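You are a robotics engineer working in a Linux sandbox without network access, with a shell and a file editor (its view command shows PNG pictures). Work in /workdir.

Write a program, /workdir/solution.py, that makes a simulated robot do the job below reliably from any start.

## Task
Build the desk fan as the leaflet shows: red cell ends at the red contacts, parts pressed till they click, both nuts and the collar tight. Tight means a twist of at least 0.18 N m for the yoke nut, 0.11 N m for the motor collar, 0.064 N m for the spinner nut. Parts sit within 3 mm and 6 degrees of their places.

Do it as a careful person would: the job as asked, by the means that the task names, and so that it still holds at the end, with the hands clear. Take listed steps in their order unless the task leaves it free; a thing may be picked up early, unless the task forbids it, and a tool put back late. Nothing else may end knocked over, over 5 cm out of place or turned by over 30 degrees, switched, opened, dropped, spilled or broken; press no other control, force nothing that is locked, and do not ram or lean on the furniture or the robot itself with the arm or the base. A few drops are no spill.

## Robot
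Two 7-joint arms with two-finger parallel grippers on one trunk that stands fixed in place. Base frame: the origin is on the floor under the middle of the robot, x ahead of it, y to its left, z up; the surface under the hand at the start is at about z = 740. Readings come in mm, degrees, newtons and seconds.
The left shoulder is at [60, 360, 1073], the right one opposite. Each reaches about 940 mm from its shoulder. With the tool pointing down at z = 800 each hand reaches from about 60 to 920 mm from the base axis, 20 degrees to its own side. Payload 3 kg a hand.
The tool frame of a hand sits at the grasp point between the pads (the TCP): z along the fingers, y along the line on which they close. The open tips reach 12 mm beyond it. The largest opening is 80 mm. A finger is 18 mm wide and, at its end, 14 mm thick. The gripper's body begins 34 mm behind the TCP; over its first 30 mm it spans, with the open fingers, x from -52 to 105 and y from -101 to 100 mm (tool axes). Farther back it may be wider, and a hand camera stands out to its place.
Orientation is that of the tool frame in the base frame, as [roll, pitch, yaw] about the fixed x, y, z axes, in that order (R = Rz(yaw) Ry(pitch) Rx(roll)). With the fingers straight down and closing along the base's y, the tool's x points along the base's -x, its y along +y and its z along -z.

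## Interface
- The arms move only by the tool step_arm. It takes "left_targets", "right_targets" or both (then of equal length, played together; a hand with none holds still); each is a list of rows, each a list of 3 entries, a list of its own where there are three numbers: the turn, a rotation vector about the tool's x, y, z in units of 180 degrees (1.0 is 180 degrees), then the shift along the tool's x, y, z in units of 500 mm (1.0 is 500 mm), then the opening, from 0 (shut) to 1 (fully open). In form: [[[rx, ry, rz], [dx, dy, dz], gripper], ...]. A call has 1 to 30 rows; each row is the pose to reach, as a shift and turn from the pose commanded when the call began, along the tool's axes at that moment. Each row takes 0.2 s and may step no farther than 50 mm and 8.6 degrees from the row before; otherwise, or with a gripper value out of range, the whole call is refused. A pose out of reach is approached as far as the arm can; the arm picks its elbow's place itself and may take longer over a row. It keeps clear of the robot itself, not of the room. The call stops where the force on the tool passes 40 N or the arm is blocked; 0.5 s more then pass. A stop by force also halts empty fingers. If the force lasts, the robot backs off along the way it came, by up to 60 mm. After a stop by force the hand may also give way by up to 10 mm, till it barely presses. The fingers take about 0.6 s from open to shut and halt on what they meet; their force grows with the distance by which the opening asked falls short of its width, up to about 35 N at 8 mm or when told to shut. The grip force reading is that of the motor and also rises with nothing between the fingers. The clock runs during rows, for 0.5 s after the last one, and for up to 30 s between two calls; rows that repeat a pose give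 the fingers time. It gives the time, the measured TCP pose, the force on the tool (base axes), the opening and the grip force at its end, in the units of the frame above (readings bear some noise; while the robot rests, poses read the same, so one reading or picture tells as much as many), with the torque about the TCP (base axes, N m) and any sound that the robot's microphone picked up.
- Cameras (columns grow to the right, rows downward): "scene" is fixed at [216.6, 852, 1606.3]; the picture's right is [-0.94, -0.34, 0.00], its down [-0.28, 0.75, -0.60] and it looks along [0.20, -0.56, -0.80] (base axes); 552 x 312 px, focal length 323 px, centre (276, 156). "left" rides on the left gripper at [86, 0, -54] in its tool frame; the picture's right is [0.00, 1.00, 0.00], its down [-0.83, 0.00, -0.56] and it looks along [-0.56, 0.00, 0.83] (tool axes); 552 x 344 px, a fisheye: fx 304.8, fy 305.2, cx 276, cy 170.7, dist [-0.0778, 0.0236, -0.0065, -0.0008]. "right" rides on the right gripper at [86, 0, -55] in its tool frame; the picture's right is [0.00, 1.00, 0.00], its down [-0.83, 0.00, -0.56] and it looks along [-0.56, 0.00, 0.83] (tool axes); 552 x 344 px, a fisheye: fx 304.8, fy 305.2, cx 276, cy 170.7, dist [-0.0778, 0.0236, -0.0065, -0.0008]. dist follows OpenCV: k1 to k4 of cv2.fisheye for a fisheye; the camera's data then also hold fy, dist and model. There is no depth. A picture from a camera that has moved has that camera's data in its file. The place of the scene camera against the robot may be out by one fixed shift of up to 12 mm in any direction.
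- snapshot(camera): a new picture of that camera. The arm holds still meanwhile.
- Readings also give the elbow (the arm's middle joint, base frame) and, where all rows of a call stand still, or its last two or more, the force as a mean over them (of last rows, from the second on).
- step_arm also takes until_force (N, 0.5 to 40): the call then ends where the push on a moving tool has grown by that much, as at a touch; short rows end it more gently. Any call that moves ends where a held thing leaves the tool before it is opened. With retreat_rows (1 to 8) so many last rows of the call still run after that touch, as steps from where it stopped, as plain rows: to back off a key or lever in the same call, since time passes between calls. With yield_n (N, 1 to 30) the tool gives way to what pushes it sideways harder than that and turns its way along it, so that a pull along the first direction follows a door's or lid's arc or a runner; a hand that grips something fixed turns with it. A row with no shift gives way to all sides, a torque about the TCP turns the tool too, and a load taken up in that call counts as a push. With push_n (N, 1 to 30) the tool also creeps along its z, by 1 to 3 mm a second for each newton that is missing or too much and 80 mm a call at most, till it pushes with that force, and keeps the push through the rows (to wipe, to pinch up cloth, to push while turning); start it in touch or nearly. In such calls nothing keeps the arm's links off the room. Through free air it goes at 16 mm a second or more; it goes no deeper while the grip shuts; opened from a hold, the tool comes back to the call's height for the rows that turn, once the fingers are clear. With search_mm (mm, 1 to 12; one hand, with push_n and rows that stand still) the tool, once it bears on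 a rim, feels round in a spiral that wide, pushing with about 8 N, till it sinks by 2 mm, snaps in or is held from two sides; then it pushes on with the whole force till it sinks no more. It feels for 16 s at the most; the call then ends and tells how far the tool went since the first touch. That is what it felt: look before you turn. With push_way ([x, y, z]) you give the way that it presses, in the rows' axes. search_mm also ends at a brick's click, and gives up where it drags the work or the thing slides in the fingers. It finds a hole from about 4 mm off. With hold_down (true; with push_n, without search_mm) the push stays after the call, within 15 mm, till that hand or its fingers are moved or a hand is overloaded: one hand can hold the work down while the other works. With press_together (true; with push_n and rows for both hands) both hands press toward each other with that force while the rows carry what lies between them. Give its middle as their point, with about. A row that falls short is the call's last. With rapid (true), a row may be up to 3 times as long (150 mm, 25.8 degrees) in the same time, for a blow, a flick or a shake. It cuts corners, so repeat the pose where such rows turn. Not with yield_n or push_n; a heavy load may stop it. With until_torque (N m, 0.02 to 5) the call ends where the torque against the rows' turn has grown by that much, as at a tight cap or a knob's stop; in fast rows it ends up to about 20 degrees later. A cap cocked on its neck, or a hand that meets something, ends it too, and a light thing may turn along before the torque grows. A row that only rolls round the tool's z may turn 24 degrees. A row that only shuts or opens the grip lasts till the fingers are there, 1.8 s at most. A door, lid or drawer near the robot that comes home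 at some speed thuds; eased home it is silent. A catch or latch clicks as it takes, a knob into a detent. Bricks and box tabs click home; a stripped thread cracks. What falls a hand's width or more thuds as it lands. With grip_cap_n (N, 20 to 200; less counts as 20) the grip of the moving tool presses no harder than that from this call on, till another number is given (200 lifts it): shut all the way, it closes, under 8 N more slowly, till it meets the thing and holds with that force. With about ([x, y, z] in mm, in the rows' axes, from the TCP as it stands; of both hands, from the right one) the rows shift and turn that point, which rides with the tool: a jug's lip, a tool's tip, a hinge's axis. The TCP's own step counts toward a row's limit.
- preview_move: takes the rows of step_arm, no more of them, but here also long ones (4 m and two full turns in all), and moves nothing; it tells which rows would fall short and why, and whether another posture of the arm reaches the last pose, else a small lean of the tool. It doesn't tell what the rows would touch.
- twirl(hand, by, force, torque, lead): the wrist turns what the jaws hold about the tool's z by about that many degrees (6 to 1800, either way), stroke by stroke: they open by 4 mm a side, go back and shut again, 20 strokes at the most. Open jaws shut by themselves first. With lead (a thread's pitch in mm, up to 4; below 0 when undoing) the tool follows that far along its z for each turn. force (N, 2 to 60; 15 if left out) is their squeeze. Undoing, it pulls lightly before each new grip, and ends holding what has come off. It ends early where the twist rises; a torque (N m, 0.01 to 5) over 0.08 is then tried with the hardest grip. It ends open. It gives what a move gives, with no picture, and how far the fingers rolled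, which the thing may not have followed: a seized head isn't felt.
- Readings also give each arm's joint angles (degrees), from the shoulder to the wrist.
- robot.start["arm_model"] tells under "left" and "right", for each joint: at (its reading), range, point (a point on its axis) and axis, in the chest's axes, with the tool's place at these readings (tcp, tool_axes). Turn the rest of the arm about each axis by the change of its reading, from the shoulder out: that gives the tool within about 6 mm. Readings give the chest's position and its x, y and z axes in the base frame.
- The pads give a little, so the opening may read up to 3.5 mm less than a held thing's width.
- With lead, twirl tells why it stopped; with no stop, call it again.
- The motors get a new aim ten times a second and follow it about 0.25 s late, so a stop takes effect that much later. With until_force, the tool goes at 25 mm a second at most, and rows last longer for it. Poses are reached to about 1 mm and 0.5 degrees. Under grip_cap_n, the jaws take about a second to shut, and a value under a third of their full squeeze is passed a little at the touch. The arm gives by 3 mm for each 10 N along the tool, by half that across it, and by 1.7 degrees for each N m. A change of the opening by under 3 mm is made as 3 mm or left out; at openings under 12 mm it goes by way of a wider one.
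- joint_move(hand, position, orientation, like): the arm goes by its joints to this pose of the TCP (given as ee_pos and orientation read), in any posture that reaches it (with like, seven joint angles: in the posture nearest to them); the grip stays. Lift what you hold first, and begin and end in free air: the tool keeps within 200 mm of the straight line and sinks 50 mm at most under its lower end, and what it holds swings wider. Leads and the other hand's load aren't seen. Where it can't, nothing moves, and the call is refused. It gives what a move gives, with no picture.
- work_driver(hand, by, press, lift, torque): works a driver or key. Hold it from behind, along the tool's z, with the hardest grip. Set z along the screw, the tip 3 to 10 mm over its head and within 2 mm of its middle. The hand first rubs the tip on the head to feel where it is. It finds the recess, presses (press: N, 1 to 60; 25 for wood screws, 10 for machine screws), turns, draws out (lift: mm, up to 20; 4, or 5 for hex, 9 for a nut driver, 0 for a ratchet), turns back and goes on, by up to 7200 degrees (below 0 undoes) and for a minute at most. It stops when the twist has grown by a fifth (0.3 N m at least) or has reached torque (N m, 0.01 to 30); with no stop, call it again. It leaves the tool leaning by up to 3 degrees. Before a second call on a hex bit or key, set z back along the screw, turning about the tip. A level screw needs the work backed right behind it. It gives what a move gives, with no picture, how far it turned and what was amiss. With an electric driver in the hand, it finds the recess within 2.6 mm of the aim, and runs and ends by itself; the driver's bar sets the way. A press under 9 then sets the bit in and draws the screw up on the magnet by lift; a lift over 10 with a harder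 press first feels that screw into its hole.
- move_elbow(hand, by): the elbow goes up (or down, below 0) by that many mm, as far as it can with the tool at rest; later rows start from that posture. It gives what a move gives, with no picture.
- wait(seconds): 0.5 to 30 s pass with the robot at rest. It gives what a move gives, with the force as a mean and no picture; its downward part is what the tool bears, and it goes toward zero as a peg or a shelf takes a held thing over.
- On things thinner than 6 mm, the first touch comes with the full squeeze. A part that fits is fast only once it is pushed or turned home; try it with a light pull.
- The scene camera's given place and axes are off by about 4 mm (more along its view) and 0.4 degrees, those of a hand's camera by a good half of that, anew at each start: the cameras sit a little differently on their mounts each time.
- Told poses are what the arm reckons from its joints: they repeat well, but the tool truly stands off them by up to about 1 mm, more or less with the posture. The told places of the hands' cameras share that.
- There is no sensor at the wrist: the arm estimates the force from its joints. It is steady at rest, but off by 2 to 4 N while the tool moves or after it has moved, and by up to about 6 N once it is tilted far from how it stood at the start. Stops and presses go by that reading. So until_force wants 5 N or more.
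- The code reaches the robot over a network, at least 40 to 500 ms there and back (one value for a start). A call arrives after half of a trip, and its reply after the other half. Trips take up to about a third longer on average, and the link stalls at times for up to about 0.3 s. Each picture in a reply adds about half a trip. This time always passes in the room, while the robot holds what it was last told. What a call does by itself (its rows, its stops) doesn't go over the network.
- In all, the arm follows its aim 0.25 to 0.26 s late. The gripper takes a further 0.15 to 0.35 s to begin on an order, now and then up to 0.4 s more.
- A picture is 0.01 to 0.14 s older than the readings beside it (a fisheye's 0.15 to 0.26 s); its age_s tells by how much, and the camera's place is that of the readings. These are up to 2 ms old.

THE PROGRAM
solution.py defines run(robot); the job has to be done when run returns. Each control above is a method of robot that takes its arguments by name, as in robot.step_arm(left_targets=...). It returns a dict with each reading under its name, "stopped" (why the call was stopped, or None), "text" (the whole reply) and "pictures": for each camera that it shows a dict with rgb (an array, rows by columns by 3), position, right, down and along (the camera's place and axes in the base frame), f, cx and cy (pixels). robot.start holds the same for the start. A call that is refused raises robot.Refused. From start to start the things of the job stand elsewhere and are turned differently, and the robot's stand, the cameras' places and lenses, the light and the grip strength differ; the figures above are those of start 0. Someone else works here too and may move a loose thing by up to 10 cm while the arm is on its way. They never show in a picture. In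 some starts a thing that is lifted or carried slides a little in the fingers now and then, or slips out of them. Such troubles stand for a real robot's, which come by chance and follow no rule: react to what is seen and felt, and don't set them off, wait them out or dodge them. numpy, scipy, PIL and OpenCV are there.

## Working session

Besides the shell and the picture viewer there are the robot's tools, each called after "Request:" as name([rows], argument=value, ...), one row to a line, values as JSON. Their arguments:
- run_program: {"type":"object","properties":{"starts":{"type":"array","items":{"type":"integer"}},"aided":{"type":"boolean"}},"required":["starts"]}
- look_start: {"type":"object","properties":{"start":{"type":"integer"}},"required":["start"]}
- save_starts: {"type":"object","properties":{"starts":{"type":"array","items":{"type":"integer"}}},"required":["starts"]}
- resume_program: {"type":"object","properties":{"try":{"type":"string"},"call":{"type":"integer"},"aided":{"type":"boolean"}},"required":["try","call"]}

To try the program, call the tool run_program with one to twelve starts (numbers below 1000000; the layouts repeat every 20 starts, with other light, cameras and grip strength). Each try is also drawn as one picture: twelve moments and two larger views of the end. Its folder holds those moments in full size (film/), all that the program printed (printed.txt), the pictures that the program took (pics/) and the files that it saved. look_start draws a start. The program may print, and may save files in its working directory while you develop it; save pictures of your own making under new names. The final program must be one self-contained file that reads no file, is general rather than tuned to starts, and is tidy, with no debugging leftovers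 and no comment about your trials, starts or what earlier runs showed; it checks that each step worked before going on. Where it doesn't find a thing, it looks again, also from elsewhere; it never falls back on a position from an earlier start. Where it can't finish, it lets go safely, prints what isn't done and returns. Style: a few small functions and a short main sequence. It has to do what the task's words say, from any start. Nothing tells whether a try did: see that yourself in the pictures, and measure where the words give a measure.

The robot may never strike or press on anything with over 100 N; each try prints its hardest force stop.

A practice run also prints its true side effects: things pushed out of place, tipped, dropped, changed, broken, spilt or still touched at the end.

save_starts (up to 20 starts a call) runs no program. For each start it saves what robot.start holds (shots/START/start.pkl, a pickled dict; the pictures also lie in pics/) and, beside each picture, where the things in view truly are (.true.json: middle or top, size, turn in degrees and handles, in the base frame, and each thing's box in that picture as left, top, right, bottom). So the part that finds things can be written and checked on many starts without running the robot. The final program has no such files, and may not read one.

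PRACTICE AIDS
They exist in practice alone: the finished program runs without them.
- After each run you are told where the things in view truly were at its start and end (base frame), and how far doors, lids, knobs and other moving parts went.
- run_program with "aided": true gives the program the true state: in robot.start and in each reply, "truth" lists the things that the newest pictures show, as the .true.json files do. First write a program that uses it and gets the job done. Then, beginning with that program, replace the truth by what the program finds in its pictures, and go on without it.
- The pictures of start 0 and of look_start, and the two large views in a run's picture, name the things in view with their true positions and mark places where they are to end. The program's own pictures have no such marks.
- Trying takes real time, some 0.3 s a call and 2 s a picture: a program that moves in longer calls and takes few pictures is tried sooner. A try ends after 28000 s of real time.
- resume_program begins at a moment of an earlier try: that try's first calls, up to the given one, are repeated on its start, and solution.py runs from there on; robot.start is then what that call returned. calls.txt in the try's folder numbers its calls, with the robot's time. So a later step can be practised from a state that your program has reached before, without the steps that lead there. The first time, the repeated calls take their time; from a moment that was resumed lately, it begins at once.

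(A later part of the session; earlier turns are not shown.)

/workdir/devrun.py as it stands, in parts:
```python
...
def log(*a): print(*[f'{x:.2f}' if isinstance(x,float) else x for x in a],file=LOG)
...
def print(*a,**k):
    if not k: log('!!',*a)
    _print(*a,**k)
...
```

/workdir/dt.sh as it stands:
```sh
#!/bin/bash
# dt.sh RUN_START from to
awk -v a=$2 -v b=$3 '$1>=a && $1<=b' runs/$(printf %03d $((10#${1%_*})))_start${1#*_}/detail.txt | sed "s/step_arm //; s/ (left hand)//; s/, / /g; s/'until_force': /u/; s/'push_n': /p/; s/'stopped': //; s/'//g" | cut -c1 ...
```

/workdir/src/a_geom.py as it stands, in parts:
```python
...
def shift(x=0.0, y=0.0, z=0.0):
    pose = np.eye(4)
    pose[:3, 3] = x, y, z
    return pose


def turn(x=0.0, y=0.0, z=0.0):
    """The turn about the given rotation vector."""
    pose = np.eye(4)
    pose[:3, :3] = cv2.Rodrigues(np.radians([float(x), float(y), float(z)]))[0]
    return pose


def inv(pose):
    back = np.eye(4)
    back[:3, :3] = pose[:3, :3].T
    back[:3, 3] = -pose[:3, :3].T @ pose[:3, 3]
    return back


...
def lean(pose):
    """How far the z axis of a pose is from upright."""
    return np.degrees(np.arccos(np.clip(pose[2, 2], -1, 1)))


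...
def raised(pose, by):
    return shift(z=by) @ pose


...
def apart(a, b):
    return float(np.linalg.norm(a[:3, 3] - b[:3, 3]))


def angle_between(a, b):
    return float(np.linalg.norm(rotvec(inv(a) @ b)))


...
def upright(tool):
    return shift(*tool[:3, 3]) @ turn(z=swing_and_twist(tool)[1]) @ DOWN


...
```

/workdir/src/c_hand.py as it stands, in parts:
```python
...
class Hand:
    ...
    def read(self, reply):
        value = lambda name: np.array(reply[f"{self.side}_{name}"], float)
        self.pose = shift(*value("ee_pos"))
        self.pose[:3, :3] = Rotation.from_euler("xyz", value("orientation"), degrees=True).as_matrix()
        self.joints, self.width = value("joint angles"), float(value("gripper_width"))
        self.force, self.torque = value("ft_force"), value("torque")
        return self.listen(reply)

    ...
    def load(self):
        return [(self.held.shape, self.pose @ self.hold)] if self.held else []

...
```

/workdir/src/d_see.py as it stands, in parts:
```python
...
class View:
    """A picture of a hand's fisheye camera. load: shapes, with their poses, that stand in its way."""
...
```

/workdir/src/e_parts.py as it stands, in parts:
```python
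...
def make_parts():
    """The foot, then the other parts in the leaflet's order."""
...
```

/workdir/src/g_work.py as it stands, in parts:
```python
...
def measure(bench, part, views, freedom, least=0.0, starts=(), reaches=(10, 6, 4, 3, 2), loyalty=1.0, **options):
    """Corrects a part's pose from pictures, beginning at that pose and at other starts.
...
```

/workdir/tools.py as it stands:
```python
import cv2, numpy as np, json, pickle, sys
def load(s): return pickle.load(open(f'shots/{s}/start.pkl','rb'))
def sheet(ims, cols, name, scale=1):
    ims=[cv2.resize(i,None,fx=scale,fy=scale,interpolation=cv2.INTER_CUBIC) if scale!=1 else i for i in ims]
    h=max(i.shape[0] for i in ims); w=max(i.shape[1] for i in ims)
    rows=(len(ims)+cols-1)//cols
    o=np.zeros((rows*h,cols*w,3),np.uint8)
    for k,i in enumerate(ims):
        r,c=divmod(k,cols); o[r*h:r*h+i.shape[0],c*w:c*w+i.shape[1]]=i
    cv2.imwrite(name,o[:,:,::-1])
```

```bash
cd /workdir && cat src/ea_find.py src/f_bench.py
```

```text
# ---------------------------------------------------------------- finding things

class Plan:
    """The table from above, in squares of 2 mm, as some views agree on it."""

    def __init__(self, views):
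        self.views, self.area = views, True
        self.grid = np.stack(np.meshgrid(np.arange(130, 960, 2.0), np.arange(-490, 840, 2.0), TABLE + 6), -1)[:, :, 0]
        points = self.grid.reshape(-1, 3)
        self.paints, self.weights = np.zeros((2, len(views), len(points)), np.float32)
        for view, paints, weights in zip(views, self.paints, self.weights):
            slant = np.linalg.norm(points[:, :2] - view.eye[:2], axis=1) / (view.eye[2] - TABLE)
            seen = slant < 1.4
            seen[seen] = view.sees(points[seen])
            seen = ndimage.minimum_filter(seen.reshape(self.grid.shape[:2]), 15).ravel()
            seen[seen] = shown(view, points[seen], [])
            paints[seen], weights[seen] = view.paints(points[seen]), np.exp(-(slant[seen] / 0.6) ** 2)
        self.paints, self.weights = self.paints.astype(np.int16), self.weights / (self.weights.sum(0) + 1e-9)

    def bound(self, leaflet):
        """Leaves out what is beyond the mat or behind the leaflet."""
        labels, _ = ndimage.label(ndimage.binary_opening(self.share(MAT) > 0.6, iterations=3))
        mat = cv2.findNonZero(np.uint8(labels == 1 + np.bincount(labels.ravel())[1:].argmax()))
        x, y, _ = np.moveaxis(apply(turn(z=-heading(leaflet)), self.grid - leaflet[:3, 3]), -1, 0)
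        mat = cv2.fillConvexPoly(np.zeros(x.shape, np.uint8), cv2.convexHull(mat), 1)
        return ndimage.binary_erosion(mat, iterations=4) & ((x < -6) | (np.abs(y) > 220))

    def share(self, paint):
        return (self.weights * (self.paints & paint > 0)).sum(0).reshape(self.grid.shape[:2])

    def footprint(self, points):
        outline = cv2.convexHull(np.int32(np.rint((points - self.grid[0, 0])[:, :2] / 2)))
        return cv2.fillConvexPoly(np.zeros(self.grid.shape[:2], np.uint8), outline, 1) > 0

    def patches(self, paint, area):
        """The points of each patch of a paint, without the faint rim that tall things cast."""
        paint, level = (paint | STEEL, 0.65) if paint & STEEL else (paint, 0.3)
        share = self.share(paint)
        labels, _ = ndimage.label(ndimage.binary_closing((share > level) & self.area & area, iterations=2))
        for k, box in enumerate(ndimage.find_objects(labels)):
            inside = np.where(labels[box] == k + 1, share[box], 0)
            if np.count_nonzero(inside) >= 6 and ndimage.binary_erosion(inside, np.ones((2, 2))).any():
                yield self.grid[box][inside > 0.7 * inside.max()]

    def best_views(self, point, radius, count=3):
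        """The views that show a round place best."""
        ring = point + Round(radius, 0, 0).surface(radius / 2)
        merit = [max(0, shown(view, ring, []).mean() ** 3 - 0.1) / np.linalg.norm(view.eye - point) ** 2 for view in self.views]
        return [self.views[k] for k in np.argsort(merit)[::-1][:count] if merit[k] > 0.3 * max(merit)]


def span(points):
    """The middle and the diameter of the circle round some points, seen from above."""
    middle, radius = cv2.minEnclosingCircle(cv2.convexHull(points[:, :2].astype(np.float32)))
    return np.array(middle), 2 * radius


def bare_share(part, pose, views):
    """How much of the table just beside a part's outline shows bare mat."""
    middle, size = span(apply(pose, part.cloud))
    grid = np.stack(np.meshgrid(*[np.linspace(-25 - size / 2, 25 + size / 2, 60)] * 2, 0), -1)[:, :, 0] + np.r_[middle, TABLE]
    bare = [[True]]
    for view in views:
        seen = shown(view, grid, [(part.shape, pose)])
        away = ndimage.distance_transform_cdt(seen | ~view.sees(grid), "taxicab")
        bare.append(view.paints(grid[seen & (away > 1) & (away < 4)]) == MAT)
    return np.concatenate(bare).mean()


def judge(items, views, turns):
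    """Fits shapes onto each view from a rough start. Returns how like them the thing is, and their motion."""
    scores, motions = [], []
    for view in views:
        motion, edges, _ = fit(items, [view], (6, 6, 0, 0, 0, 6 * turns), reaches=(8, 5, 3, 2))
        scores.append(edges * paint_share([(shape, motion @ pose) for shape, pose in items], [view]))
        motions.append(motion)
    return np.mean(scores), motions[np.argmax(scores)]


def likeliest(part, poses, views, reach, count=8):
    """Slides a part round each of the poses. Returns the few at which it shows its paints best."""
    offsets = np.stack(np.meshgrid(*[spaced(-reach, reach, max(1.5, reach / 10))] * 2), -1)
    shares = [cv2.GaussianBlur(paint_share(part.items(pose), views, offsets=offsets), (3, 3), 0.6) for pose in poses if views]
    order = np.argsort([-share.max() for share in shares])[:count]
    return [shift(*offsets.reshape(-1, 2)[shares[k].argmax()]) @ poses[k] for k in order if shares[k].max() > 0.15]


def recognise(part, plan, last_seen, free):
    """How like the part each fitting patch is, and each place where it was last seen, with its pose there.
    As it may touch other things, patches also count for just what lies in the area that those leave free."""
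    for pose in last_seen:
        middle, size = span(apply(pose, part.cloud))
        views = plan.best_views(np.r_[middle, TABLE], size / 2 + 5)
        if views:
            score, motion = judge(part.items(pose), views, len(part.rests()) > 1)
            yield score, motion @ pose
    first = part.shape[0].paint
    for paint, key in ((first, np.vstack([solid.marks for solid in part.shape[:2] if solid.paint == first])), (NOT_MAT, part.cloud)):
        rests = [(rest, *span(apply(rest, key))) for rest in part.rests()]
        for *middle, size in {(*middle, size) for area in (True, free) for middle, size in map(span, plan.patches(paint, area))}:
            poses = [shift(*(middle - at)) @ rest for rest, at, expected in rests if 0.7 * expected - 5 < size < 1.3 * expected + 8]
            views = plan.best_views(np.r_[middle, TABLE], size / 2 + 5)
            starts = [start for reach in (6, 42)[:1 + (part.cloud[:, 2].max() > 66)] for start in likeliest(part, poses, views[:2], reach)]
            tried = [(*judge(part.items(start), views[:1], len(rests) > 1), start) for start in starts]
            if tried:
                _, motion, start = max(tried, key=lambda entry: entry[0])
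                score, last = judge(part.items(motion @ start), views, len(rests) > 1)
                yield score, last @ motion @ start


def sightings(parts, plan, known):
    """Each likeness to a part: its score, the part, its pose. One that may be a piece of a much bigger part counts less."""
    taken = {thing: ndimage.binary_dilation(plan.footprint(thing.points()), iterations=2) for thing in known}
    seen = []
    for part in {part.name: part for part in parts}.values():
        last_seen = [twin.pose for twin in known if twin.name == part.name]
        free = ~np.any([area for thing, area in taken.items() if thing.name != part.name], axis=0)
        seen += [(score, part, pose, plan.footprint(apply(pose, part.cloud))) for score, pose in recognise(part, plan, last_seen, free) if score > 0.22]
    for score, part, pose, area in sorted(seen, key=lambda entry: -entry[0]):
        piece = any(rival > 0.8 * score and whole.sum() > 1.8 * area.sum() and whole[area].mean() > 0.2 for rival, _, _, whole in seen)
        yield score * (0.6 if piece else 1), part, pose


def identify(parts, plan, known):
    """Shares out the places where something lies among parts. Returns the pose of each part that is found."""
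    places, entries = [], {}
    for score, part, pose in sightings(parts, plan, known):
        middle = span(apply(pose, part.cloud))[0]
        if not any(np.linalg.norm(middle - place) < 20 for place in places):
            places.append(middle)
        entries.setdefault((part.name, np.linalg.norm(middle - np.array(places), axis=1).argmin()), (score, pose))
    scores = np.array([[entries.get((part.name, k), [0])[0] for k in range(len(places))] for part in parts])
    return {parts[n]: entries[parts[n].name, k][1] for n, k in zip(*linear_sum_assignment(scores, maximize=True)) if scores[n, k]}


def find_leaflet(plan):
    """The leaflet's pose, by the straight edge on which it stands."""
    bare, best = plan.share(MAT).astype(np.float32), (-np.inf, None)
    for yaw in np.arange(-30, 31, 1.5):
        x, y, _ = np.moveaxis(apply(turn(z=-yaw), np.stack(np.meshgrid(*[np.arange(-240, 241, 2)] * 2, 0), -1)[:, :, 0]), -1, 0)
        inside, before = (x > 0) & (x < 16) & (np.abs(y) < 210), (x > -16) & (x < 16) & (np.abs(y) < 226)
        match = cv2.filter2D(1 - 2 * bare, -1, np.float32(2.0 * inside - before), borderType=cv2.BORDER_CONSTANT)
        match[:, plan.grid[0, :, 0] < 450] = match[:, plan.grid[0, :, 0] > 930] = 0
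        best = max(best, (match.max(), shift(*plan.grid.reshape(-1, 3)[match.argmax(), :2], TABLE) @ turn(z=yaw)), key=lambda entry: entry[0])
    return best[1] @ turn(y=30)


# ---------------------------------------------------------------- what is where, and what the hands can do

# A part's pose before it is taken, the tool's pose and the width there, the part's pose when let go and at rest.
Move = namedtuple("Move", "cost hand source pick width goal result home")
GAP = 5.0


class Bench:
    """The table as far as it is known."""

    def __init__(self, robot):
        self.left, self.right = self.hands = Hand(robot, "left"), Hand(robot, "right")
        self.parts = make_parts()
        self.foot = self.parts[0]
        self.leaflet, self.tray = self.fixtures = make_fixtures()
        self.spots, self.parked = None, set()
        self.surveys = self.setbacks = 0

    def named(self, *names):
        return [part for name in names for part in self.parts if part.name == name]

    def things(self, but=()):
        held = [hand.held for hand in self.hands]
        return [part for part in self.parts + self.fixtures if part.pose is not None and part not in (*but, *held)]

    def cloud(self, but=()):
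        return np.vstack([np.zeros((1, 3))] + [apply(part.pose, part.cloud) for part in self.things(but)])

    def travel(self, hand, goal, opening=None):
        """Takes a hand to the goal, no higher than needed. The other one gets out of the way first."""
        self.park(self.right if hand is self.left else self.left)
        self.parked.discard(hand)
        self.lead(hand, goal, opening)

    def park(self, hand):
        if hand not in self.parked:
            self.lead(hand, shift(*hand.chain.shoulder[:2], 1100) @ turn(z=55 if hand is self.left else -55) @ shift(400) @ DOWN)
            self.parked.add(hand)

    def lead(self, hand, goal, opening=None):
        """Leads a hand along a free route; by its joints where there is none or the arm falls short."""
        if apart(hand.aim, hand.pose) > 2.5:
            hand.aim = hand.pose
        legs = self.free_route(hand, goal) if hand.held or abs(hand.joints[2]) < 50 else None
        if legs:
            check(hand.play(sum(legs, []) + [goal] * 2, opening), "the arm was stopped on its way")
        if not legs or not hand.is_at(goal):
            hand.swing(goal)
            check(hand.play(between(hand.aim, goal) + [goal] * 2, opening) and hand.is_at(goal), "the arm did not get there")

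    def free_route(self, hand, goal):
        cloud, floor = self.cloud(), max(hand.aim[2, 3], goal[2, 3])
        if apart(hand.aim, goal) > 80:
            hanging = max((tool[2, 3] - apply(tool @ hand.hold, hand.held.cloud)[:, 2].min()
                           for tool in (hand.aim, goal) if hand.held), default=0)
            floor = max(floor, TABLE + 60 + max(15, hanging))
        for height in np.arange(floor, 1200, 30):
            legs = hand.chain.route(hand.joints, hand.aim, goal, height)
            if legs and all(room(WIDE_HAND, tool, cloud) > 18 and (not hand.held or room(hand.held.shape, tool @ hand.hold, cloud) > 18)
                            for tool in legs[1]):
                return legs
        return None

    # ---- planning

    def foot_is_handy(self):
        """Whether the foot stands clear of the leaflet, and where the left hand can work on it from straight above."""
        middle = self.foot.pose[:2, 3]
        clear = np.linalg.norm(self.leaflet.points()[:, :2] - middle, axis=1).min()
        return clear > 100 and 380 < np.linalg.norm(middle - self.left.chain.shoulder[:2]) < 750

    def can_stand(self, hand, tool, opening, cloud):
        """Whether a hand can come down to a tool pose without touching anything."""
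        if too_low(tool) > 0.2:
            return False
        joints = hand.chain.posture(tool)
        if hand.chain.slack(joints) < 5 or hand.chain.slack(hand.chain.solve(raised(tool, 70), joints)) < 3:
            return False
        return arm_room(hand.chain, joints, cloud) > 10 and comes_down(tool, opening, cloud)

    def moves(self, hand, part, picks, goals, home=False):
        """The ways for a hand to take a part by one of the picks to one of the goals (cost, pose let go, pose at rest)."""
        others = self.cloud([part])
        around = np.vstack([others, apply(picks[0][1], part.cloud)])
        holds = np.array([inv(source) @ tool for _, source, tool, _ in picks])
        places = np.array([goal for _, goal, _ in goals]).reshape(-1, 4, 4) @ holds[:, None]
        drops = too_low(places)
        chance = np.random.default_rng(self.setbacks).uniform(0, 15 * self.setbacks, len(picks))
        costs = np.add.outer(chance + [cost + hand.chain.strain(tool) for cost, _, tool, _ in picks], [goal[0] for goal in goals]) + 30 * drops ** 2
        can_pick, tried = {}, set()
        for k, n in zip(*np.unravel_index(np.argsort(costs, axis=None, kind="stable"), costs.shape)):
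            _, source, pick, width = picks[k]
            if k not in can_pick:
                can_pick[k] = self.can_stand(hand, pick, width + 2 * GAP, around)
            if can_pick[k] and drops[k, n] < 8:
                place = raised(places[k, n], drops[k, n])
                key = (np.round(place, 2) + 0.0).tobytes()
                if key not in tried and self.can_stand(hand, place, width + 4, others) and can_carry(hand.chain, pick, place):
                    yield Move(costs[k, n] + hand.chain.strain(place), hand, source, pick, width, *goals[n][1:], home)
                tried.add(key)

    def free_spots(self, part, near, avoid, count=8):
        """Bare places on the table that the left hand reaches well, far from the poses to avoid."""
        grid = self.spots
        for pose in avoid:
            grid = grid[np.linalg.norm(grid - pose[:2, 3], axis=1) > 200]
        out = np.linalg.norm(grid - self.left.chain.shoulder[:2], axis=1)
        cloud, radius = self.cloud([part]), np.linalg.norm(part.cloud[:, :2], axis=1).max()
        gap = cKDTree(cloud[:, :2]).query(grid)[0] - radius
        cost = np.linalg.norm(grid - near[:2, 3], axis=1) / 3 + np.abs(out - 560) / 2 - 2 * np.minimum(gap, 70)
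        spots = []
        for k in np.argsort(cost):
            if gap[k] > 22 and 400 < out[k] < 740 and all(np.linalg.norm(grid[k] - spot) > 65 for spot in spots):
                spots.append(grid[k])
        return spots[:count]

    def put_downs(self, part, pose, tip=False, avoid=()):
        """The handiest moves that set a part on a free spot, as it lies or tipped by a quarter turn toward standing."""
        rest = part.nearest_rest(pose)
        rest = part.rested(turn(z=-heading(rest)) @ shift(*-rest[:3, 3]) @ rest)
        leaning = [(0, rest)]
        if tip:
            tilt, way = (0, np.sign(rest[2, 1])) if part.stage(pose) == 1 else (part.side.tilts[1], 1)
            rest = part.rested(turn(x=tilt))
            leaning = [(20 * left, part.rested(turn(x=tilt + way * left))) for left in (6, 12, 18, 24)]
        spots = [(15 * rank + abs(yaw) / 10, shift(*spot) @ turn(z=heading(pose) + yaw))
                 for rank, spot in enumerate(self.free_spots(part, pose, avoid)) for yaw in range(-180, 180, 30)]
        goals = [(far + awkward, spot @ attitude, spot @ rest) for far, spot in spots for awkward, attitude in leaning]
        picks = list(grips(part, pose, TILTS, rough=not tip))
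        for hand in self.hands:
            yield from handiest(self.moves(hand, part, picks, goals))

    def onward(self, part, pose):
        """The handiest moves that bring a part on: to its seat if it stands, else toward standing."""
        if part.stage(pose):
            return self.put_downs(part, pose, tip=True)
        homes = [raised(part.home, part.short) @ turn(z=spin) for spin in part.spins]
        return handiest(self.moves(self.left, part, list(grips(part, pose, part.tilts)), [(0, home, home) for home in homes], home=True))

    def has_room_at_seat(self, part):
        cloud = self.cloud([part])
        return any(self.can_stand(self.left, tool, width + 4, cloud) for _, _, tool, width in grips(part, raised(part.home, part.short), part.tilts))

    def plan(self, part):
        """The next move for a part: one that brings it to its seat, or after which it can be brought on."""
        for moves in ([] if part.is_aloft() else self.onward(part, part.pose), self.put_downs(part, part.pose)):
            for move in moves:
                if move.home or any(self.onward(part, move.result)):
                    return move
        return None


def handiest(moves):
    return sorted(islice(moves, 14), key=lambda move: move.cost)


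def can_carry(chain, pick, place):
    return chain.route(chain.posture(pick), pick, place, max(pick[2, 3], place[2, 3]) + 90) is not None


def rough_grips(part, pose):
    """Grips across the middle of a lying part at any yaw. They do to carry it, though it may turn in them."""
    points = apply(pose, part.cloud)
    for yaw in ANY_YAW:
        frame = shift(*points.mean(0)) @ turn(z=heading(pose) + yaw)
        x, y, _ = apply(inv(frame), points).T
        low, high = y[np.abs(x) < 10].min(), y[np.abs(x) < 10].max()
        if high - low < 68:
            yield 150 + 4 * abs(wrap(yaw, 90)), apply(inv(pose) @ frame, (0, (low + high) / 2, 0)), high - low, (yaw,)


def grips(part, pose, tilts, rough=False):
    """Each way to grip a part: its cost, the part's pose or one that looks the same, the tool's pose, the width."""
    stage = part.stage(pose)
    choices = [(0, *grip) for grip in ([(part.side.point, part.side.width, ALONG_X)] if stage else part.grips)]
    if rough and not part.hangs and (stage == 1 or part.beds):
        choices += rough_grips(part, pose)
    sources = [pose @ turn(z=spin) for spin in (part.spins[::2] if stage == 2 else (0,))]
    askew = rotvec(pose @ inv(part.nearest_rest(pose)))
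    askew = turn(*askew * (4 < np.linalg.norm(askew) < 20))
    for source, tilt, (cost, point, width, yaws) in product(sources, tilts, choices):
        corner = 12 * np.cos(np.radians(tilt)) + 9 * abs(np.sin(np.radians(tilt)))
        for yaw in yaws:
            tool = shift(*apply(source, point)) @ askew @ turn(z=heading(source) + yaw) @ turn(y=tilt) @ DOWN
            yield cost + 3 * abs(tilt), source, raised(tool, max(corner - 12, TABLE + 1.5 + corner - tool[2, 3])), width


def room(shape, pose, cloud):
    """How far a shape keeps from a cloud of points."""
    local = apply(inv(pose), cloud[(np.abs(cloud - pose[:3, 3]).max(1) < 180) & (cloud[:, 2] > pose[2, 3] - 80)])
    return min(solid.distance(local).min(initial=100.0) for solid in shape)


def comes_down(tool, opening, cloud):
    """Whether a hand on its way straight down to a pose misses all points of a cloud."""
    body = cloud[(np.abs(cloud[:, :2] - tool[:2, 3]).max(1) < 190) & (cloud[:, 2] > TABLE + table_room(tool, HAND_BODY) - 3)]
    tips = cloud[(np.abs(cloud[:, :2] - tool[:2, 3]).max(1) < 45 + opening / 2) & (cloud[:, 2] > tool[2, 3] - 18)]
    for points, boxes, margin in ((tips, finger_shape(opening), 0.6), (body, HAND_BODY, 2.0)):
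        for box in boxes:
            enter, leave = slab(apply(inv(tool), points), -tool[2, :3], box.low - margin, box.high + margin)
            if np.any(np.maximum(enter.max(1), 0) < leave.min(1)):
                return False
    return True


def table_room(tools, boxes):
    corners = np.array([(box.low, box.high) for box in boxes])
    return tools[..., 2, 3] - TABLE + (corners * tools[..., None, None, 2, :3]).min(-2).sum(-1).min(-1)


def too_low(tools):
    """By how much tool poses have to be raised to keep the hand off the table."""
    return np.maximum(0, np.maximum(1.2 - table_room(tools, WIDE_HAND), 2.7 - table_room(tools, HAND_BODY)))


def arm_room(chain, joints, cloud):
    """How far the wrist and the forearm keep from the table, the other arm and a cloud of points."""
    tool, points, _ = chain.forward(joints)
    spine = np.vstack([np.linspace(points[3], points[5], 7), apply(tool, (0, 0, -195))])
    other_arm = np.linalg.norm(spine[:, :2] - chain.shoulder[:2] * [1, -1], axis=1).min() - 160
    return min(spine[:, 2].min() - TABLE, other_arm, cKDTree(spine).query(cloud[::8])[0].min(initial=200.0)) - 70
```

View /workdir/v/a.png

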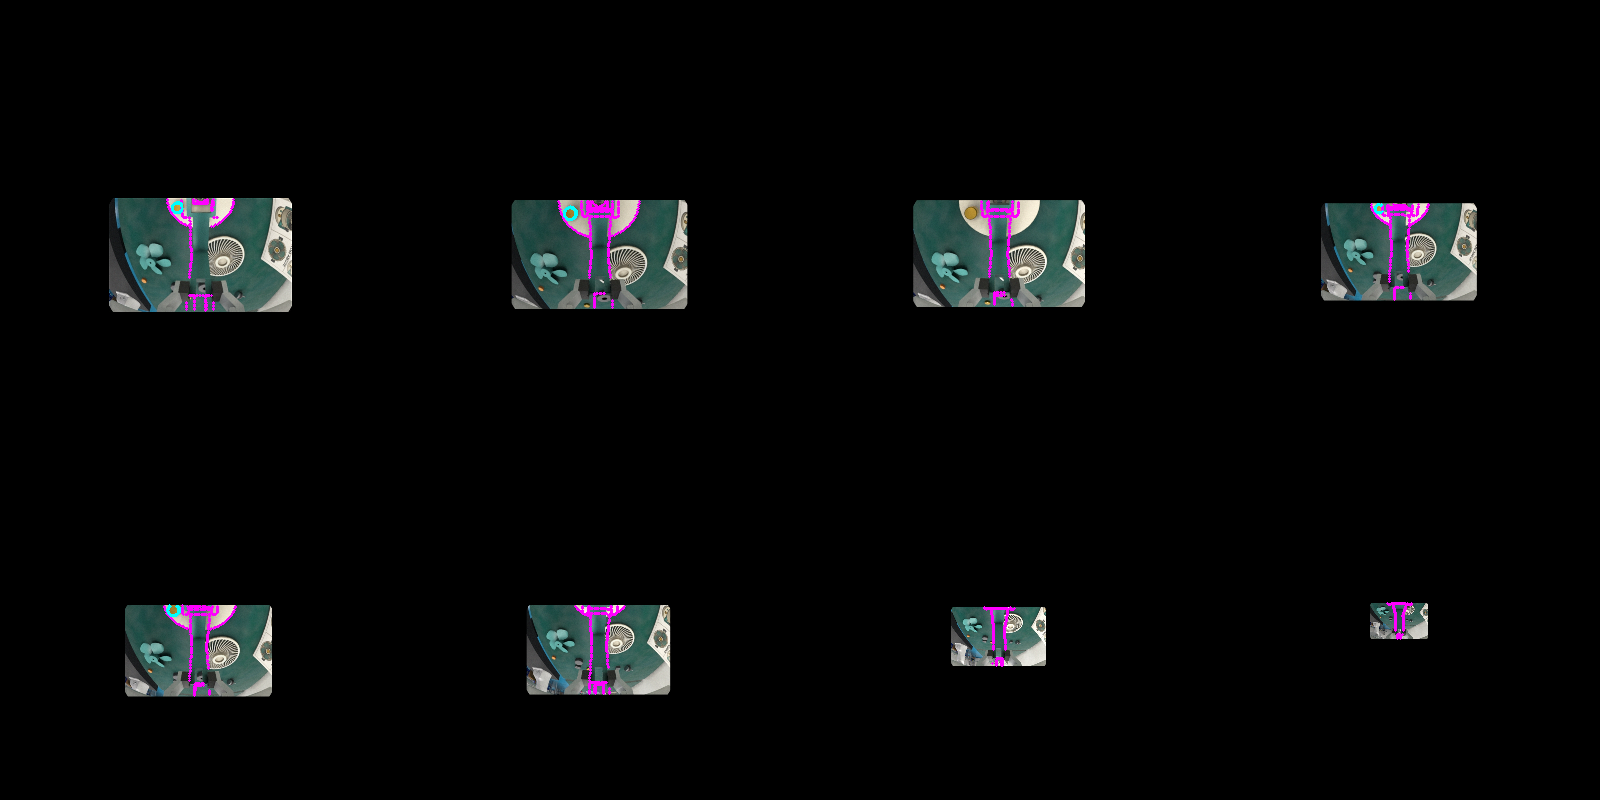

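```bash
cd /workdir && cat show.py && cat ins.py | head -50 && cat devbench.py | head -80 && ls runs | tail -12
```

```text
# show.py run n:size[:part] ... -> v/a.png ; overlays the fitted poses
from dev import *
import sys
run=glob.glob(f'runs/{int(sys.argv[1].split("_")[0]):03d}_start'+(sys.argv[1].split('_')[1] if '_' in sys.argv[1] else '*'))[0]
META,FITS=pickle.load(open(run+'/meta.pkl','rb'));parts=make_parts()
def getview(n):
    m=META[n];return View(dict(m,rgb=cv2.imread(f'{run}/p{n:04d}.png')[:,:,::-1]),m['mount'],[(parts[m['held'][0]].shape,m['tool']@m['held'][1])] if m['held'][0] else [])
if __name__=='__main__':
  ims=[]
  for a in sys.argv[2:]:
    a=a.split(':');n=int(a[0]);v=getview(n);m=META[n]
    if len(a)==1: ims.append(v.rgb.astype(np.uint8));continue
    it={k:P for nn,L,sh in FITS if nn==n for k,P in L}
    c=v.tool[:3,3]+v.tool[:3,2]*10
    if len(a)>2 and a[2] not in('','-'):
        k=[i for i,p in enumerate(parts) if p.name.startswith(a[2].rstrip('2'))][-1 if a[2][-1]=='2' else 0];P=it.get(k,m['parts'][k][1]);c=apply(P,parts[k].cloud.mean(0))
    ims.append(overlay(v,[] if a[-1]=='-' else [(parts[k].shape,P) for k,P in it.items()],c,float(a[1]),400))
  sheet(ims,min(4 if ims[0].shape[1]==400 else 3,len(ims)),'v/a.png')
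# ins.py 'names' RUN..: replay first inspections (blind start) and compare with truth
from dev import *
import re
exec(open('devbench.py').read())
class B:
    setbacks=0
    def things(s,but=()): return [] if but else [s.p]
for d in sorted(sum([glob.glob(f'runs/{r}_*') for r in sys.argv[2:]],[])):
    M,F=pickle.load(open(d+'/meta.pkl','rb'));last=None;out=[]
    for l in open(d+'/log.txt'):
        m=re.match(r'\s+fit inspect (\d+) (%s) +share'%sys.argv[1],l)
        if m and m[1]!=last:
            last=m[1];n=int(last);b=B();parts=make_parts();ns=[nn for nn,L,sh in F];i=ns.index(n);k=F[i][1][0][0];p=b.p=parts[k]
            ns=ns[i:i+(3 if len(p.attitudes())>1 else 2)];ns=sorted(set(ns));old=[P for nn,L,sh in F if nn==n for k,P in L][-1]
            cen=(p.cloud.min(0)+p.cloud.max(0))/2;c=apply(old,cen)
            ts=[t for k in ns for t in M[k]['truth'] if TRUTH.get(t['name'])==p.name and np.hypot(*(c[:2]-t['centre'][:2]))<12]
            if not ts or abs(lean(old)-90)<80 and not p.side and not p.beds: continue
            views=[View(dict(M[k],rgb=cv2.imread(f'{d}/p{k:04d}.png')[:,:,::-1]),M[k]['mount']) for k in ns];p.pose=M[n]['parts'][parts.index(p)][1]
            s=measure(b,p,views,leeway(p,5),0,likeliest(p,all_rests(p),views,9,16),reaches=(14,9,5,3,2));measure(b,p,views,leeway(p,1,.5),reaches=(4,3,2))
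            e=np.linalg.norm(apply(p.pose,cen)-ts[0]['centre']);a=min(angle_between(p.pose@turn(z=z),old) for z in p.spins)
            out.append(f'{p.name[:3]}{100*s:.0f}'+(f'[{n} e{e:.1f} a{a:.0f}]' if e>2.2 or a>8 else ''))
    print(d[5:],' '.join(out),flush=True)
# dev only: truth -> poses
TRUTH={'desk fan foot':'foot','steel weight':'weight','teal yoke':'yoke','teal rotor':'rotor','green cell':'cell','control board':'board','foot cover':'cover','teal button':'button','speed knob':'knob','yoke nut':'yoke nut','fan drum':'drum','pivot cap':'cap','fan motor':'motor','motor collar':'collar','spinner nut':'spinner nut','fan guard':'guard','hub cap':'badge'}
def truth_poses(part,t):
    c=t['centre'];H=part.cloud[:,2].max()
    if part.name=='cell': return [shift(*c)@turn(z=t['yaw'])@turn(x=-90)]
    if part.lying and t['tilt']>45:
        off=0 if part.name=='board' else 90
        return [part.rested(shift(*c)@turn(z=t['yaw']+off+k)@turn(x=s*part.lying[0])@shift(z=-H/2)) for s,k in (((1,0),(-1,0)) if part.name=='board' else ((1,0),))]
    return [shift(c[0],c[1],TABLE)@turn(z=t['yaw']+(90 if part.name=='cap' else 0))]
def set_truth(bench,things):
    for name in set(t['name'] for t in things):
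        ts=[t for t in things if t['name']==name];ps=[p for p in bench.parts if p.name==TRUTH.get(name,'badge')]
        for p,t in zip(ps,ts): p.pose=truth_poses(p,t)[0]
041_start105
041_start106
041_start107
042_start103
043_start108
043_start109
043_start110
043_start111
043_start112
043_start113
043_start114
043_start115
```

```bash
cd /workdir && export OMP_NUM_THREADS=1 && cat > sw.py <<'E'
from dev import *
import re
class B:
    setbacks=0
    def things(s,but=()): return []
for d in sorted(sum([glob.glob(f'runs/{r}*') for r in sys.argv[2:]],[])):
    M,F=pickle.load(open(d+'/meta.pkl','rb'));parts=make_parts();out=[]
    ns=[int(m[1]) for l in open(d+'/log.txt') if (m:=re.match(r'\s+fit regard (\d+) (%s) +share'%sys.argv[1],l))]
    for n in sorted(set(ns)):
        m=M[n];k,hold=m['held'];part=parts[k]
        view=View(dict(m,rgb=cv2.imread(f'{d}/p{n:04d}.png')[:,:,::-1]),m['mount'])
        tool=m['tool'];res=[]
        for angles in ((-12,-8,-4,4,8,12),(-28,-24,-20,-16,-12,-8,-4,4,8,12,16,20,24,28)):
            part.pose=tool@hold;pads=tool@shift(z=2)
            starts=[raised(part.pose,z) for z in (-4,4)]+[pads@turn(y=a)@inv(pads)@part.pose for a in angles]
            s=measure(B(),part,[view],(0.1,0.2,0.5,0.1,2.25,0.1),0,starts,loyalty=1.2,pivot=upright(pads))
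            res.append(f'{s:.2f}/{angle_between(tool@hold,part.pose):.0f}/{lean(part.pose):.0f}')
        out.append(f'{n}:'+'|'.join(res))
    print(d[5:],' '.join(out),flush=True)
E
python3 sw.py yoke 043_start112 043_start108 043_start109; python3 sw.py drum 043_start112 043_start108
```

```text
043_start108 332:0.75/0/0|0.75/0/0 334:0.76/0/0|0.76/0/0 343:0.75/2/1|0.75/2/1 345:0.78/0/1|0.78/0/1 347:0.79/0/0|0.79/0/0 355:0.75/0/1|0.75/0/1
043_start109 356:0.81/0/0|0.81/0/0 358:0.79/0/0|0.79/0/0 362:0.79/0/0|0.79/0/0
043_start112 452:0.28/1/1|0.28/19/19 454:0.27/3/3|0.28/25/25 463:0.25/1/3|0.28/19/17 465:0.32/6/6|0.27/19/19 467:0.34/3/4|0.34/3/4 475:0.28/1/3|0.28/1/3 477:0.29/0/0|0.29/0/0 479:0.37/11/11|0.37/11/11 489:0.35/1/3|0.36/16/12 491:0.47/8/8|0.47/8/8 493:0.40/0/0|0.40/0/0 501:0.40/1/1|0.40/1/1 503:0.36/1/1|0.36/1/1 505:0.41/1/1|0.41/1/1 516:0.38/1/1|0.38/1/1 518:0.43/1/1|0.43/1/1 520:0.41/2/2|0.41/2/2 524:0.32/1/1|0.32/1/1 526:0.35/2/2|0.35/2/2 528:0.41/3/4|0.41/3/4 536:0.32/1/1|0.32/1/1 538:0.40/11/11|0.40/11/11 540:0.36/0/0|0.36/0/0 548:0.30/1/0|0.33/21/21 603:0.82/0/0|0.82/0/0 605:0.73/0/0|0.73/0/0 612:0.73/1/2|0.73/1/2 614:0.78/0/0|0.78/0/0 616:0.73/1/1|0.73/1/1 620:0.70/0/0|0.70/0/0
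043_start108 706:0.63/0/0|0.63/0/0 708:0.63/0/0|0.63/0/0 711:0.48/0/0|0.48/0/0
043_start112 947:0.45/0/0|0.45/0/0 949:0.45/0/0|0.45/0/0 956:0.49/9/9|0.49/9/9 958:0.55/1/1|0.55/1/1 960:0.59/0/0|0.59/0/0 967:0.62/3/2|0.62/3/2 969:0.65/0/1|0.65/0/1 971:0.64/0/0|0.64/0/0 975:0.61/7/8|0.61/7/8 977:0.63/0/1|0.63/0/1 979:0.62/0/1|0.62/0/1 985:0.51/2/2|0.51/2/2 987:0.55/1/2|0.55/1/2 989:0.53/0/1|0.53/0/1 999:0.52/7/7|0.52/7/7 1001:0.62/1/2|0.62/1/2 1003:0.52/1/1|0.52/1/1 1011:0.54/1/1|0.54/1/1 1013:0.57/1/2|0.57/1/2 1015:0.57/1/0|0.57/1/0 1023:0.61/5/6|0.61/5/6 1025:0.65/0/1|0.65/0/1 1027:0.62/0/1|0.62/0/1 1035:0.58/0/1|0.58/0/1 1087:0.68/0/0|0.68/0/0 1089:0.66/0/0|0.66/0/0 1093:0.61/0/0|0.61/0/0
```

```bash
cd /workdir && python3 - <<'E'
import cv2,numpy as np,glob
d='runs/043_start112'
ns=sorted(int(p[-8:-4]) for p in glob.glob(d+'/p0*.png'))
sel=[n for n in ns if 440<=n<=456]+[603,605]
print(sel)
ims=[cv2.imread(f'{d}/p{n:04d}.png') for n in sel[-6:]]
cv2.imwrite('v/b.png',np.vstack([np.hstack(ims[:3]),np.hstack(ims[3:6])]))
E
./dt.sh 43_112 440 466 2>/dev/null | cut -c1-200 | head -50
```

```text
[440, 442, 444, 447, 449, 452, 454, 603, 605]
441 852.2 l 15  [597.9 663.0 916.6] [180.0 -10.2 -89.7] F [-0.1 0.4 -1.1] T [0.02 -0.08 0.01] w 79.6 0.0 
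443 860.7 l 27  [591.3 594.9 863.6] [-180.0 0.0 85.6] F [-0.3 -0.7 -0.7] T [0.18 -0.2 0.09] w 34.6 0.0 
445 863.4 l 2 {u9} [591.2 594.8 815.4] [-180.0 0.0 85.6] F [0.1 0.9 -0.1] T [-0.07 -0.06 -0.05] w 34.6 0.0 
446 865.1 l 5 {u9} [589.1 595.2 808.8] [180.0 0.0 86.2] F [0.0 0.9 -0.1] T [-0.11 0.0 -0.03] w 34.6 0.0 
448 866.5 l 1  [589.2 595.1 807.7] [179.9 0.0 86.1] F [1.0 1.7 0.1] T [-0.17 0.04 0.07] w 23.6 41.6 
450 867.6 l 1  [589.2 595.5 838.3] [-180.0 0.0 86.2] F [0.6 0.3 -2.4] T [0.08 -0.16 -0.02] w 24.1 0.0 
451 871.3 l 15  [508.3 147.2 915.9] [-180.0 0.2 94.5] F [0.1 0.8 -0.6] T [-0.32 0.03 0.0] w 23.2 42.3 
453 873.3 l 5  [509.2 145.9 869.3] [179.7 -1.0 94.4] F [-0.8 -1.9 2.7] T [-0.05 0.0 0.05] w 23.2 42.1 
455 875.2 l 1 {u9} [509.8 143.5 866.7] [179.8 0.6 94.3] F [0.1 -2.2 1.3] T [-0.12 -0.17 0.05] w 23.2 42.2 {row 1: touch}
456 876.3 l 1 {u9} [509.8 143.1 866.4] [179.7 0.6 94.3] F [0.0 -1.5 -0.4] T [-0.1 -0.1 0.15] w 23.2 42.4 {row 1: touch}
457 877.7 l 4  [508.6 145.2 868.7] [179.7 0.2 94.3] F [-0.6 -1.3 4.6] T [0.21 -0.08 0.1] w 23.2 41.7 
458 879.1 l 4  [507.8 146.0 868.4] [179.7 0.1 94.3] F [-1.4 0.1 2.8] T [0.17 -0.05 0.0] w 23.2 42.1 
459 880.6 l 4  [507.3 145.6 868.1] [179.7 0.1 94.3] F [-0.2 -0.8 2.6] T [0.33 0.01 -0.04] w 23.2 41.5 
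460 881.7 l 1 {u7} [507.3 145.4 865.7] [179.7 0.4 94.3] F [0.0 0.0 -1.1] T [0.19 -0.05 0.09] w 23.2 42.2 {row 1: touch}
461 882.8 l 1 {u7} [507.8 146.1 865.1] [179.7 0.4 94.3] F [0.7 0.4 0.1] T [0.11 -0.03 0.0] w 23.2 41.8 {row 1: touch}
462 883.9 l 1 {u7} [507.5 146.2 865.1] [179.8 0.5 94.2] F [-0.8 0.0 0.6] T [-0.06 -0.07 -0.11] w 23.2 42.0 {row 1: touch}
464 885.9 l 5  [508.0 147.4 917.3] [-179.7 3.3 95.1] F [-0.2 -0.1 -0.1] T [0.06 -0.09 0.02] w 23.2 42.1 
466 888.0 l 5  [506.9 147.1 868.8] [-179.7 8.8 95.0] F [-1.3 -1.3 2.6] T [0.07 -0.08 0.12] w 23.2 41.9 
```

View /workdir/v/b.png

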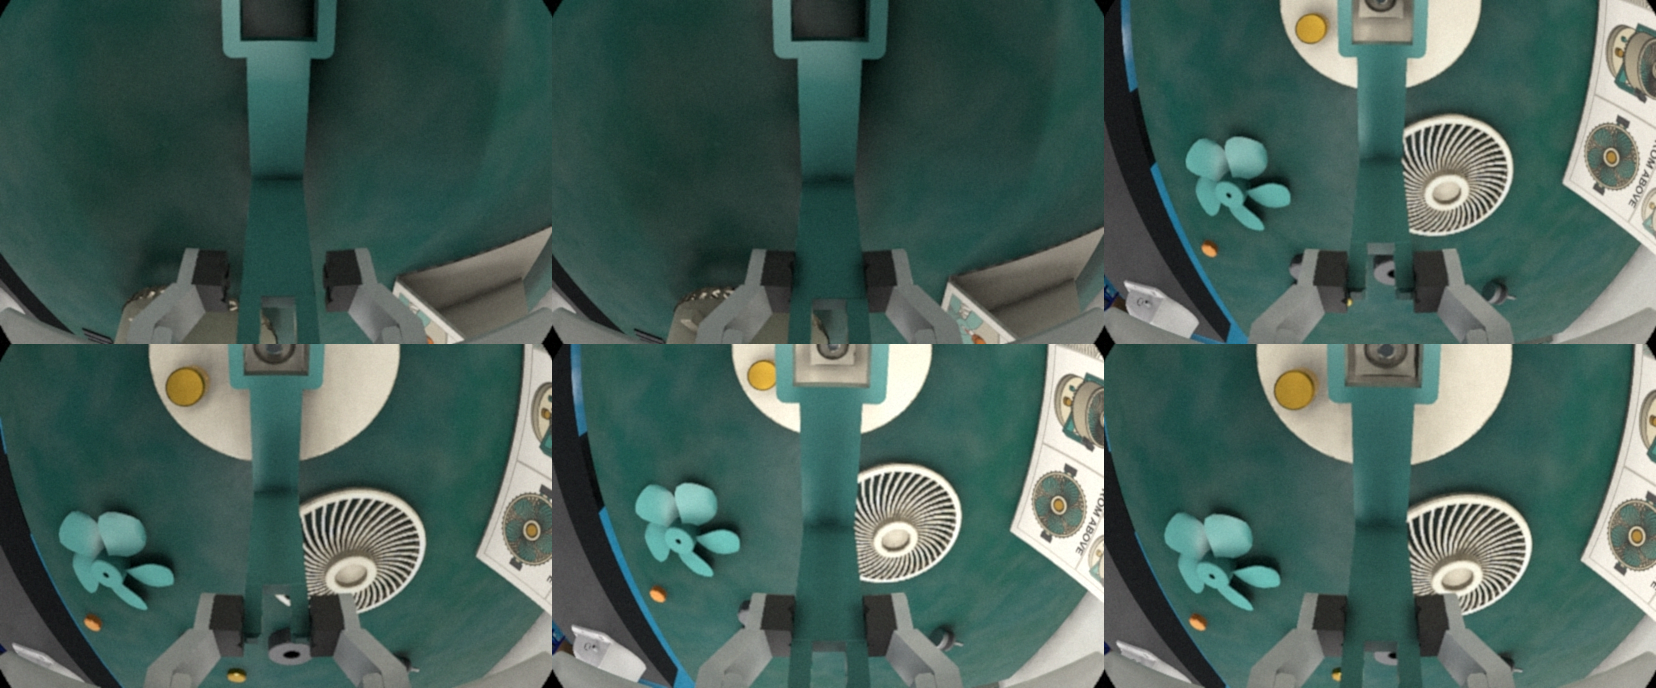

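```bash
cd /workdir && export OMP_NUM_THREADS=1 && python3 - <<'E'
s=open('sw.py').read()
s=s.replace("for angles in ((-12,-8,-4,4,8,12),(-28,-24,-20,-16,-12,-8,-4,4,8,12,16,20,24,28)):","for angles,zs in (((-12,-8,-4,4,8,12),(-4,4)),((-12,-8,-4,4,8,12),(-4,4,-10,-16,-22))):").replace("for z in (-4,4)]","for z in zs]").replace("{lean(part.pose):.0f}'","{apart(tool@hold,part.pose):.0f}'")
open('sw.py','w').write(s)
E
python3 sw.py yoke 043_start112 043_start108 043_start109 | cut -c1-900; grep -h "w [0-9.]* 0\.0" -c /dev/null; ./dt.sh 43_112 940 960 | cut -c1-200
```

```text
043_start108 332:0.75/0/0|0.75/0/0 334:0.76/0/0|0.76/0/0 343:0.75/2/3|0.75/2/3 345:0.78/0/0|0.78/0/0 347:0.79/0/1|0.79/0/1 355:0.75/0/1|0.75/0/1
043_start109 356:0.81/0/1|0.81/0/1 358:0.79/0/0|0.79/0/0 362:0.79/0/0|0.79/0/0
043_start112 452:0.28/1/3|0.37/2/21 454:0.27/3/5|0.54/1/22 463:0.25/1/3|0.37/1/15 465:0.32/6/11|0.39/2/21 467:0.34/3/6|0.49/0/22 475:0.28/1/2|0.37/1/21 477:0.29/0/0|0.42/3/19 479:0.37/11/20|0.39/3/19 489:0.35/1/3|0.53/3/28 491:0.47/8/15|0.51/1/15 493:0.40/0/1|0.52/5/29 501:0.40/1/1|0.58/1/20 503:0.36/1/2|0.56/2/20 505:0.41/1/2|0.58/4/17 516:0.38/1/1|0.38/1/1 518:0.43/1/3|0.43/1/3 520:0.41/2/4|0.41/2/4 524:0.32/1/2|0.32/1/2 526:0.35/2/5|0.35/2/5 528:0.41/3/6|0.41/3/6 536:0.32/1/1|0.32/1/1 538:0.40/11/21|0.40/11/21 540:0.36/0/1|0.43/5/11 548:0.30/1/1|0.42/1/14 603:0.82/0/1|0.82/0/1 605:0.73/0/1|0.73/0/1 612:0.73/1/2|0.73/1/2 614:0.78/0/0|0.78/0/0 616:0.73/1/1|0.73/1/1 620:0.70/0/0|0.70/0/0
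0
940 1804.1 l 2 {u9} [575.5 448.0 809.4] [179.8 0.1 101.1] F [-0.9 0.1 -1.0] T [0.33 -0.22 -0.09] w 12.1 0.0 
941 1805.7 l 5 {u9} [576.5 447.9 802.2] [-179.9 -0.1 100.8] F [1.1 0.6 -0.5] T [0.25 0.09 -0.08] w 12.1 0.1 
943 1807.0 l 1  [576.6 448.0 802.5] [-179.8 -0.1 100.8] F [1.5 0.7 -0.1] T [0.21 0.18 -0.1] w 2.7 41.7 
945 1808.0 l 1  [575.7 448.4 831.9] [-179.9 -0.1 100.8] F [-0.2 0.6 -1.8] T [0.06 -0.12 -0.08] w 2.7 41.7 
946 1810.6 l 10  [580.8 231.6 957.6] [-179.9 0.2 72.3] F [0.0 1.0 -2.0] T [0.16 -0.15 -0.22] w 2.7 41.9 
948 1812.5 l 5  [580.9 231.9 908.5] [-179.9 0.1 72.3] F [0.4 -0.6 -1.1] T [0.13 -0.12 -0.26] w 2.7 42.2 
950 1814.2 l 1 {u9} [580.2 232.2 895.0] [-179.9 0.1 72.3] F [1.0 0.2 -0.6] T [0.13 -0.11 -0.17] w 2.7 42.3 
951 1815.7 l 4  [580.6 231.7 895.2] [-179.9 0.1 72.3] F [-0.2 0.6 -1.3] T [0.22 -0.21 -0.16] w 2.7 42.2 
952 1817.0 l 1 {u7} [581.2 231.3 889.8] [-179.6 0.5 72.3] F [-1.1 -0.8 -0.7] T [0.3 -0.27 -0.17] w 2.7 42.2 {row 1: touch}
953 1818.1 l 1 {u7} [581.7 231.5 887.5] [-179.6 0.4 72.2] F [0.3 0.4 -1.6] T [0.11 -0.11 -0.23] w 2.7 42.0 {row 1: touch}
954 1819.4 l 1 {u7} [581.2 231.6 885.1] [-179.6 0.5 72.2] F [0.1 -0.2 -1.0] T [0.19 -0.06 -0.23] w 2.7 41.7 {row 1: touch}
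955 1820.6 l 1 {u7} [581.2 231.1 881.5] [-179.6 0.3 72.3] F [0.1 1.0 -2.1] T [0.07 -0.03 -0.13] w 2.7 42.4 {row 1: touch}
957 1822.8 l 6  [579.4 231.7 959.1] [-179.8 -8.8 72.0] F [0.7 1.3 -2.2] T [0.08 -0.17 -0.07] w 2.7 41.3 
959 1824.8 l 5  [578.6 231.3 908.5] [-179.6 -7.9 71.9] F [0.2 0.5 -1.1] T [-0.13 -0.06 0.02] w 2.7 41.9 
```

```bash
cd /workdir && export OMP_NUM_THREADS=1 && sed -i 's/(-4,4,-10,-16,-22)/(-4,4,-10,-16,-22,-28)/' sw.py && python3 - <<'E'
s=open('sw.py').read()
s=s.replace("out.append(f'{n}:'+'|'.join(res))","out.append(f'{n}:'+'|'.join(res) if res[0]!=res[1] else '.')")
open('sw.py','w').write(s)
E
(timeout 500 python3 sw.py drum 043 041 > a.txt &  timeout 500 python3 sw.py yoke 043 041 > b.txt; wait); cut -c1-420 a.txt b.txt
```

```text
041_start100 . . .
041_start101 . . .
041_start102 . . .
041_start103 
041_start104 . . .
041_start105 . . .
041_start106 . . .
041_start107 . . . . . . . . . . . . . . . . . . . . . . . . . . .
043_start108 . . .
043_start109 . . .
043_start110 . . .
043_start111 . . .
043_start112 . . . . . . . . . . . . . . . . . . . . . . . . . . .
043_start113 . . .
043_start114 . . .
043_start115 . . .
041_start100 . . .
041_start101 . . .
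041_start102 . . .
041_start103 . . .
041_start104 . . .
041_start105 . . .
041_start106 . . . . . . . . . . . . . . . . . . . . . . . . . . .
041_start107 . . .
043_start108 . . . . . .
043_start109 . . .
043_start110 . . .
043_start111 . . .
043_start112 452:0.28/1/3|0.49/1/27 454:0.27/3/5|0.54/1/22 463:0.25/1/3|0.39/3/24 465:0.32/6/11|0.39/2/21 467:0.34/3/6|0.49/0/22 475:0.28/1/2|0.37/1/21 477:0.29/0/0|0.42/3/19 479:0.37/11/20|0.39/3/19 489:0.35/1/3|0.53/3/28 491:0.47/8/15|0.51/1/15 493:0.40/0/1|0.52/5/29 501:0.40/1/1|0.58/1/20 503:0.36/1/2|0.56/2/20 505:0.41/1/2|0.58/4/17 . . . . . . . . 540:0.36/0/1|0.43/5/11 548:0.30/1/1|0.42/1/14 . . . . . .
043_start113 . . .
043_start114 . . . . . .
043_start115 . . .
```

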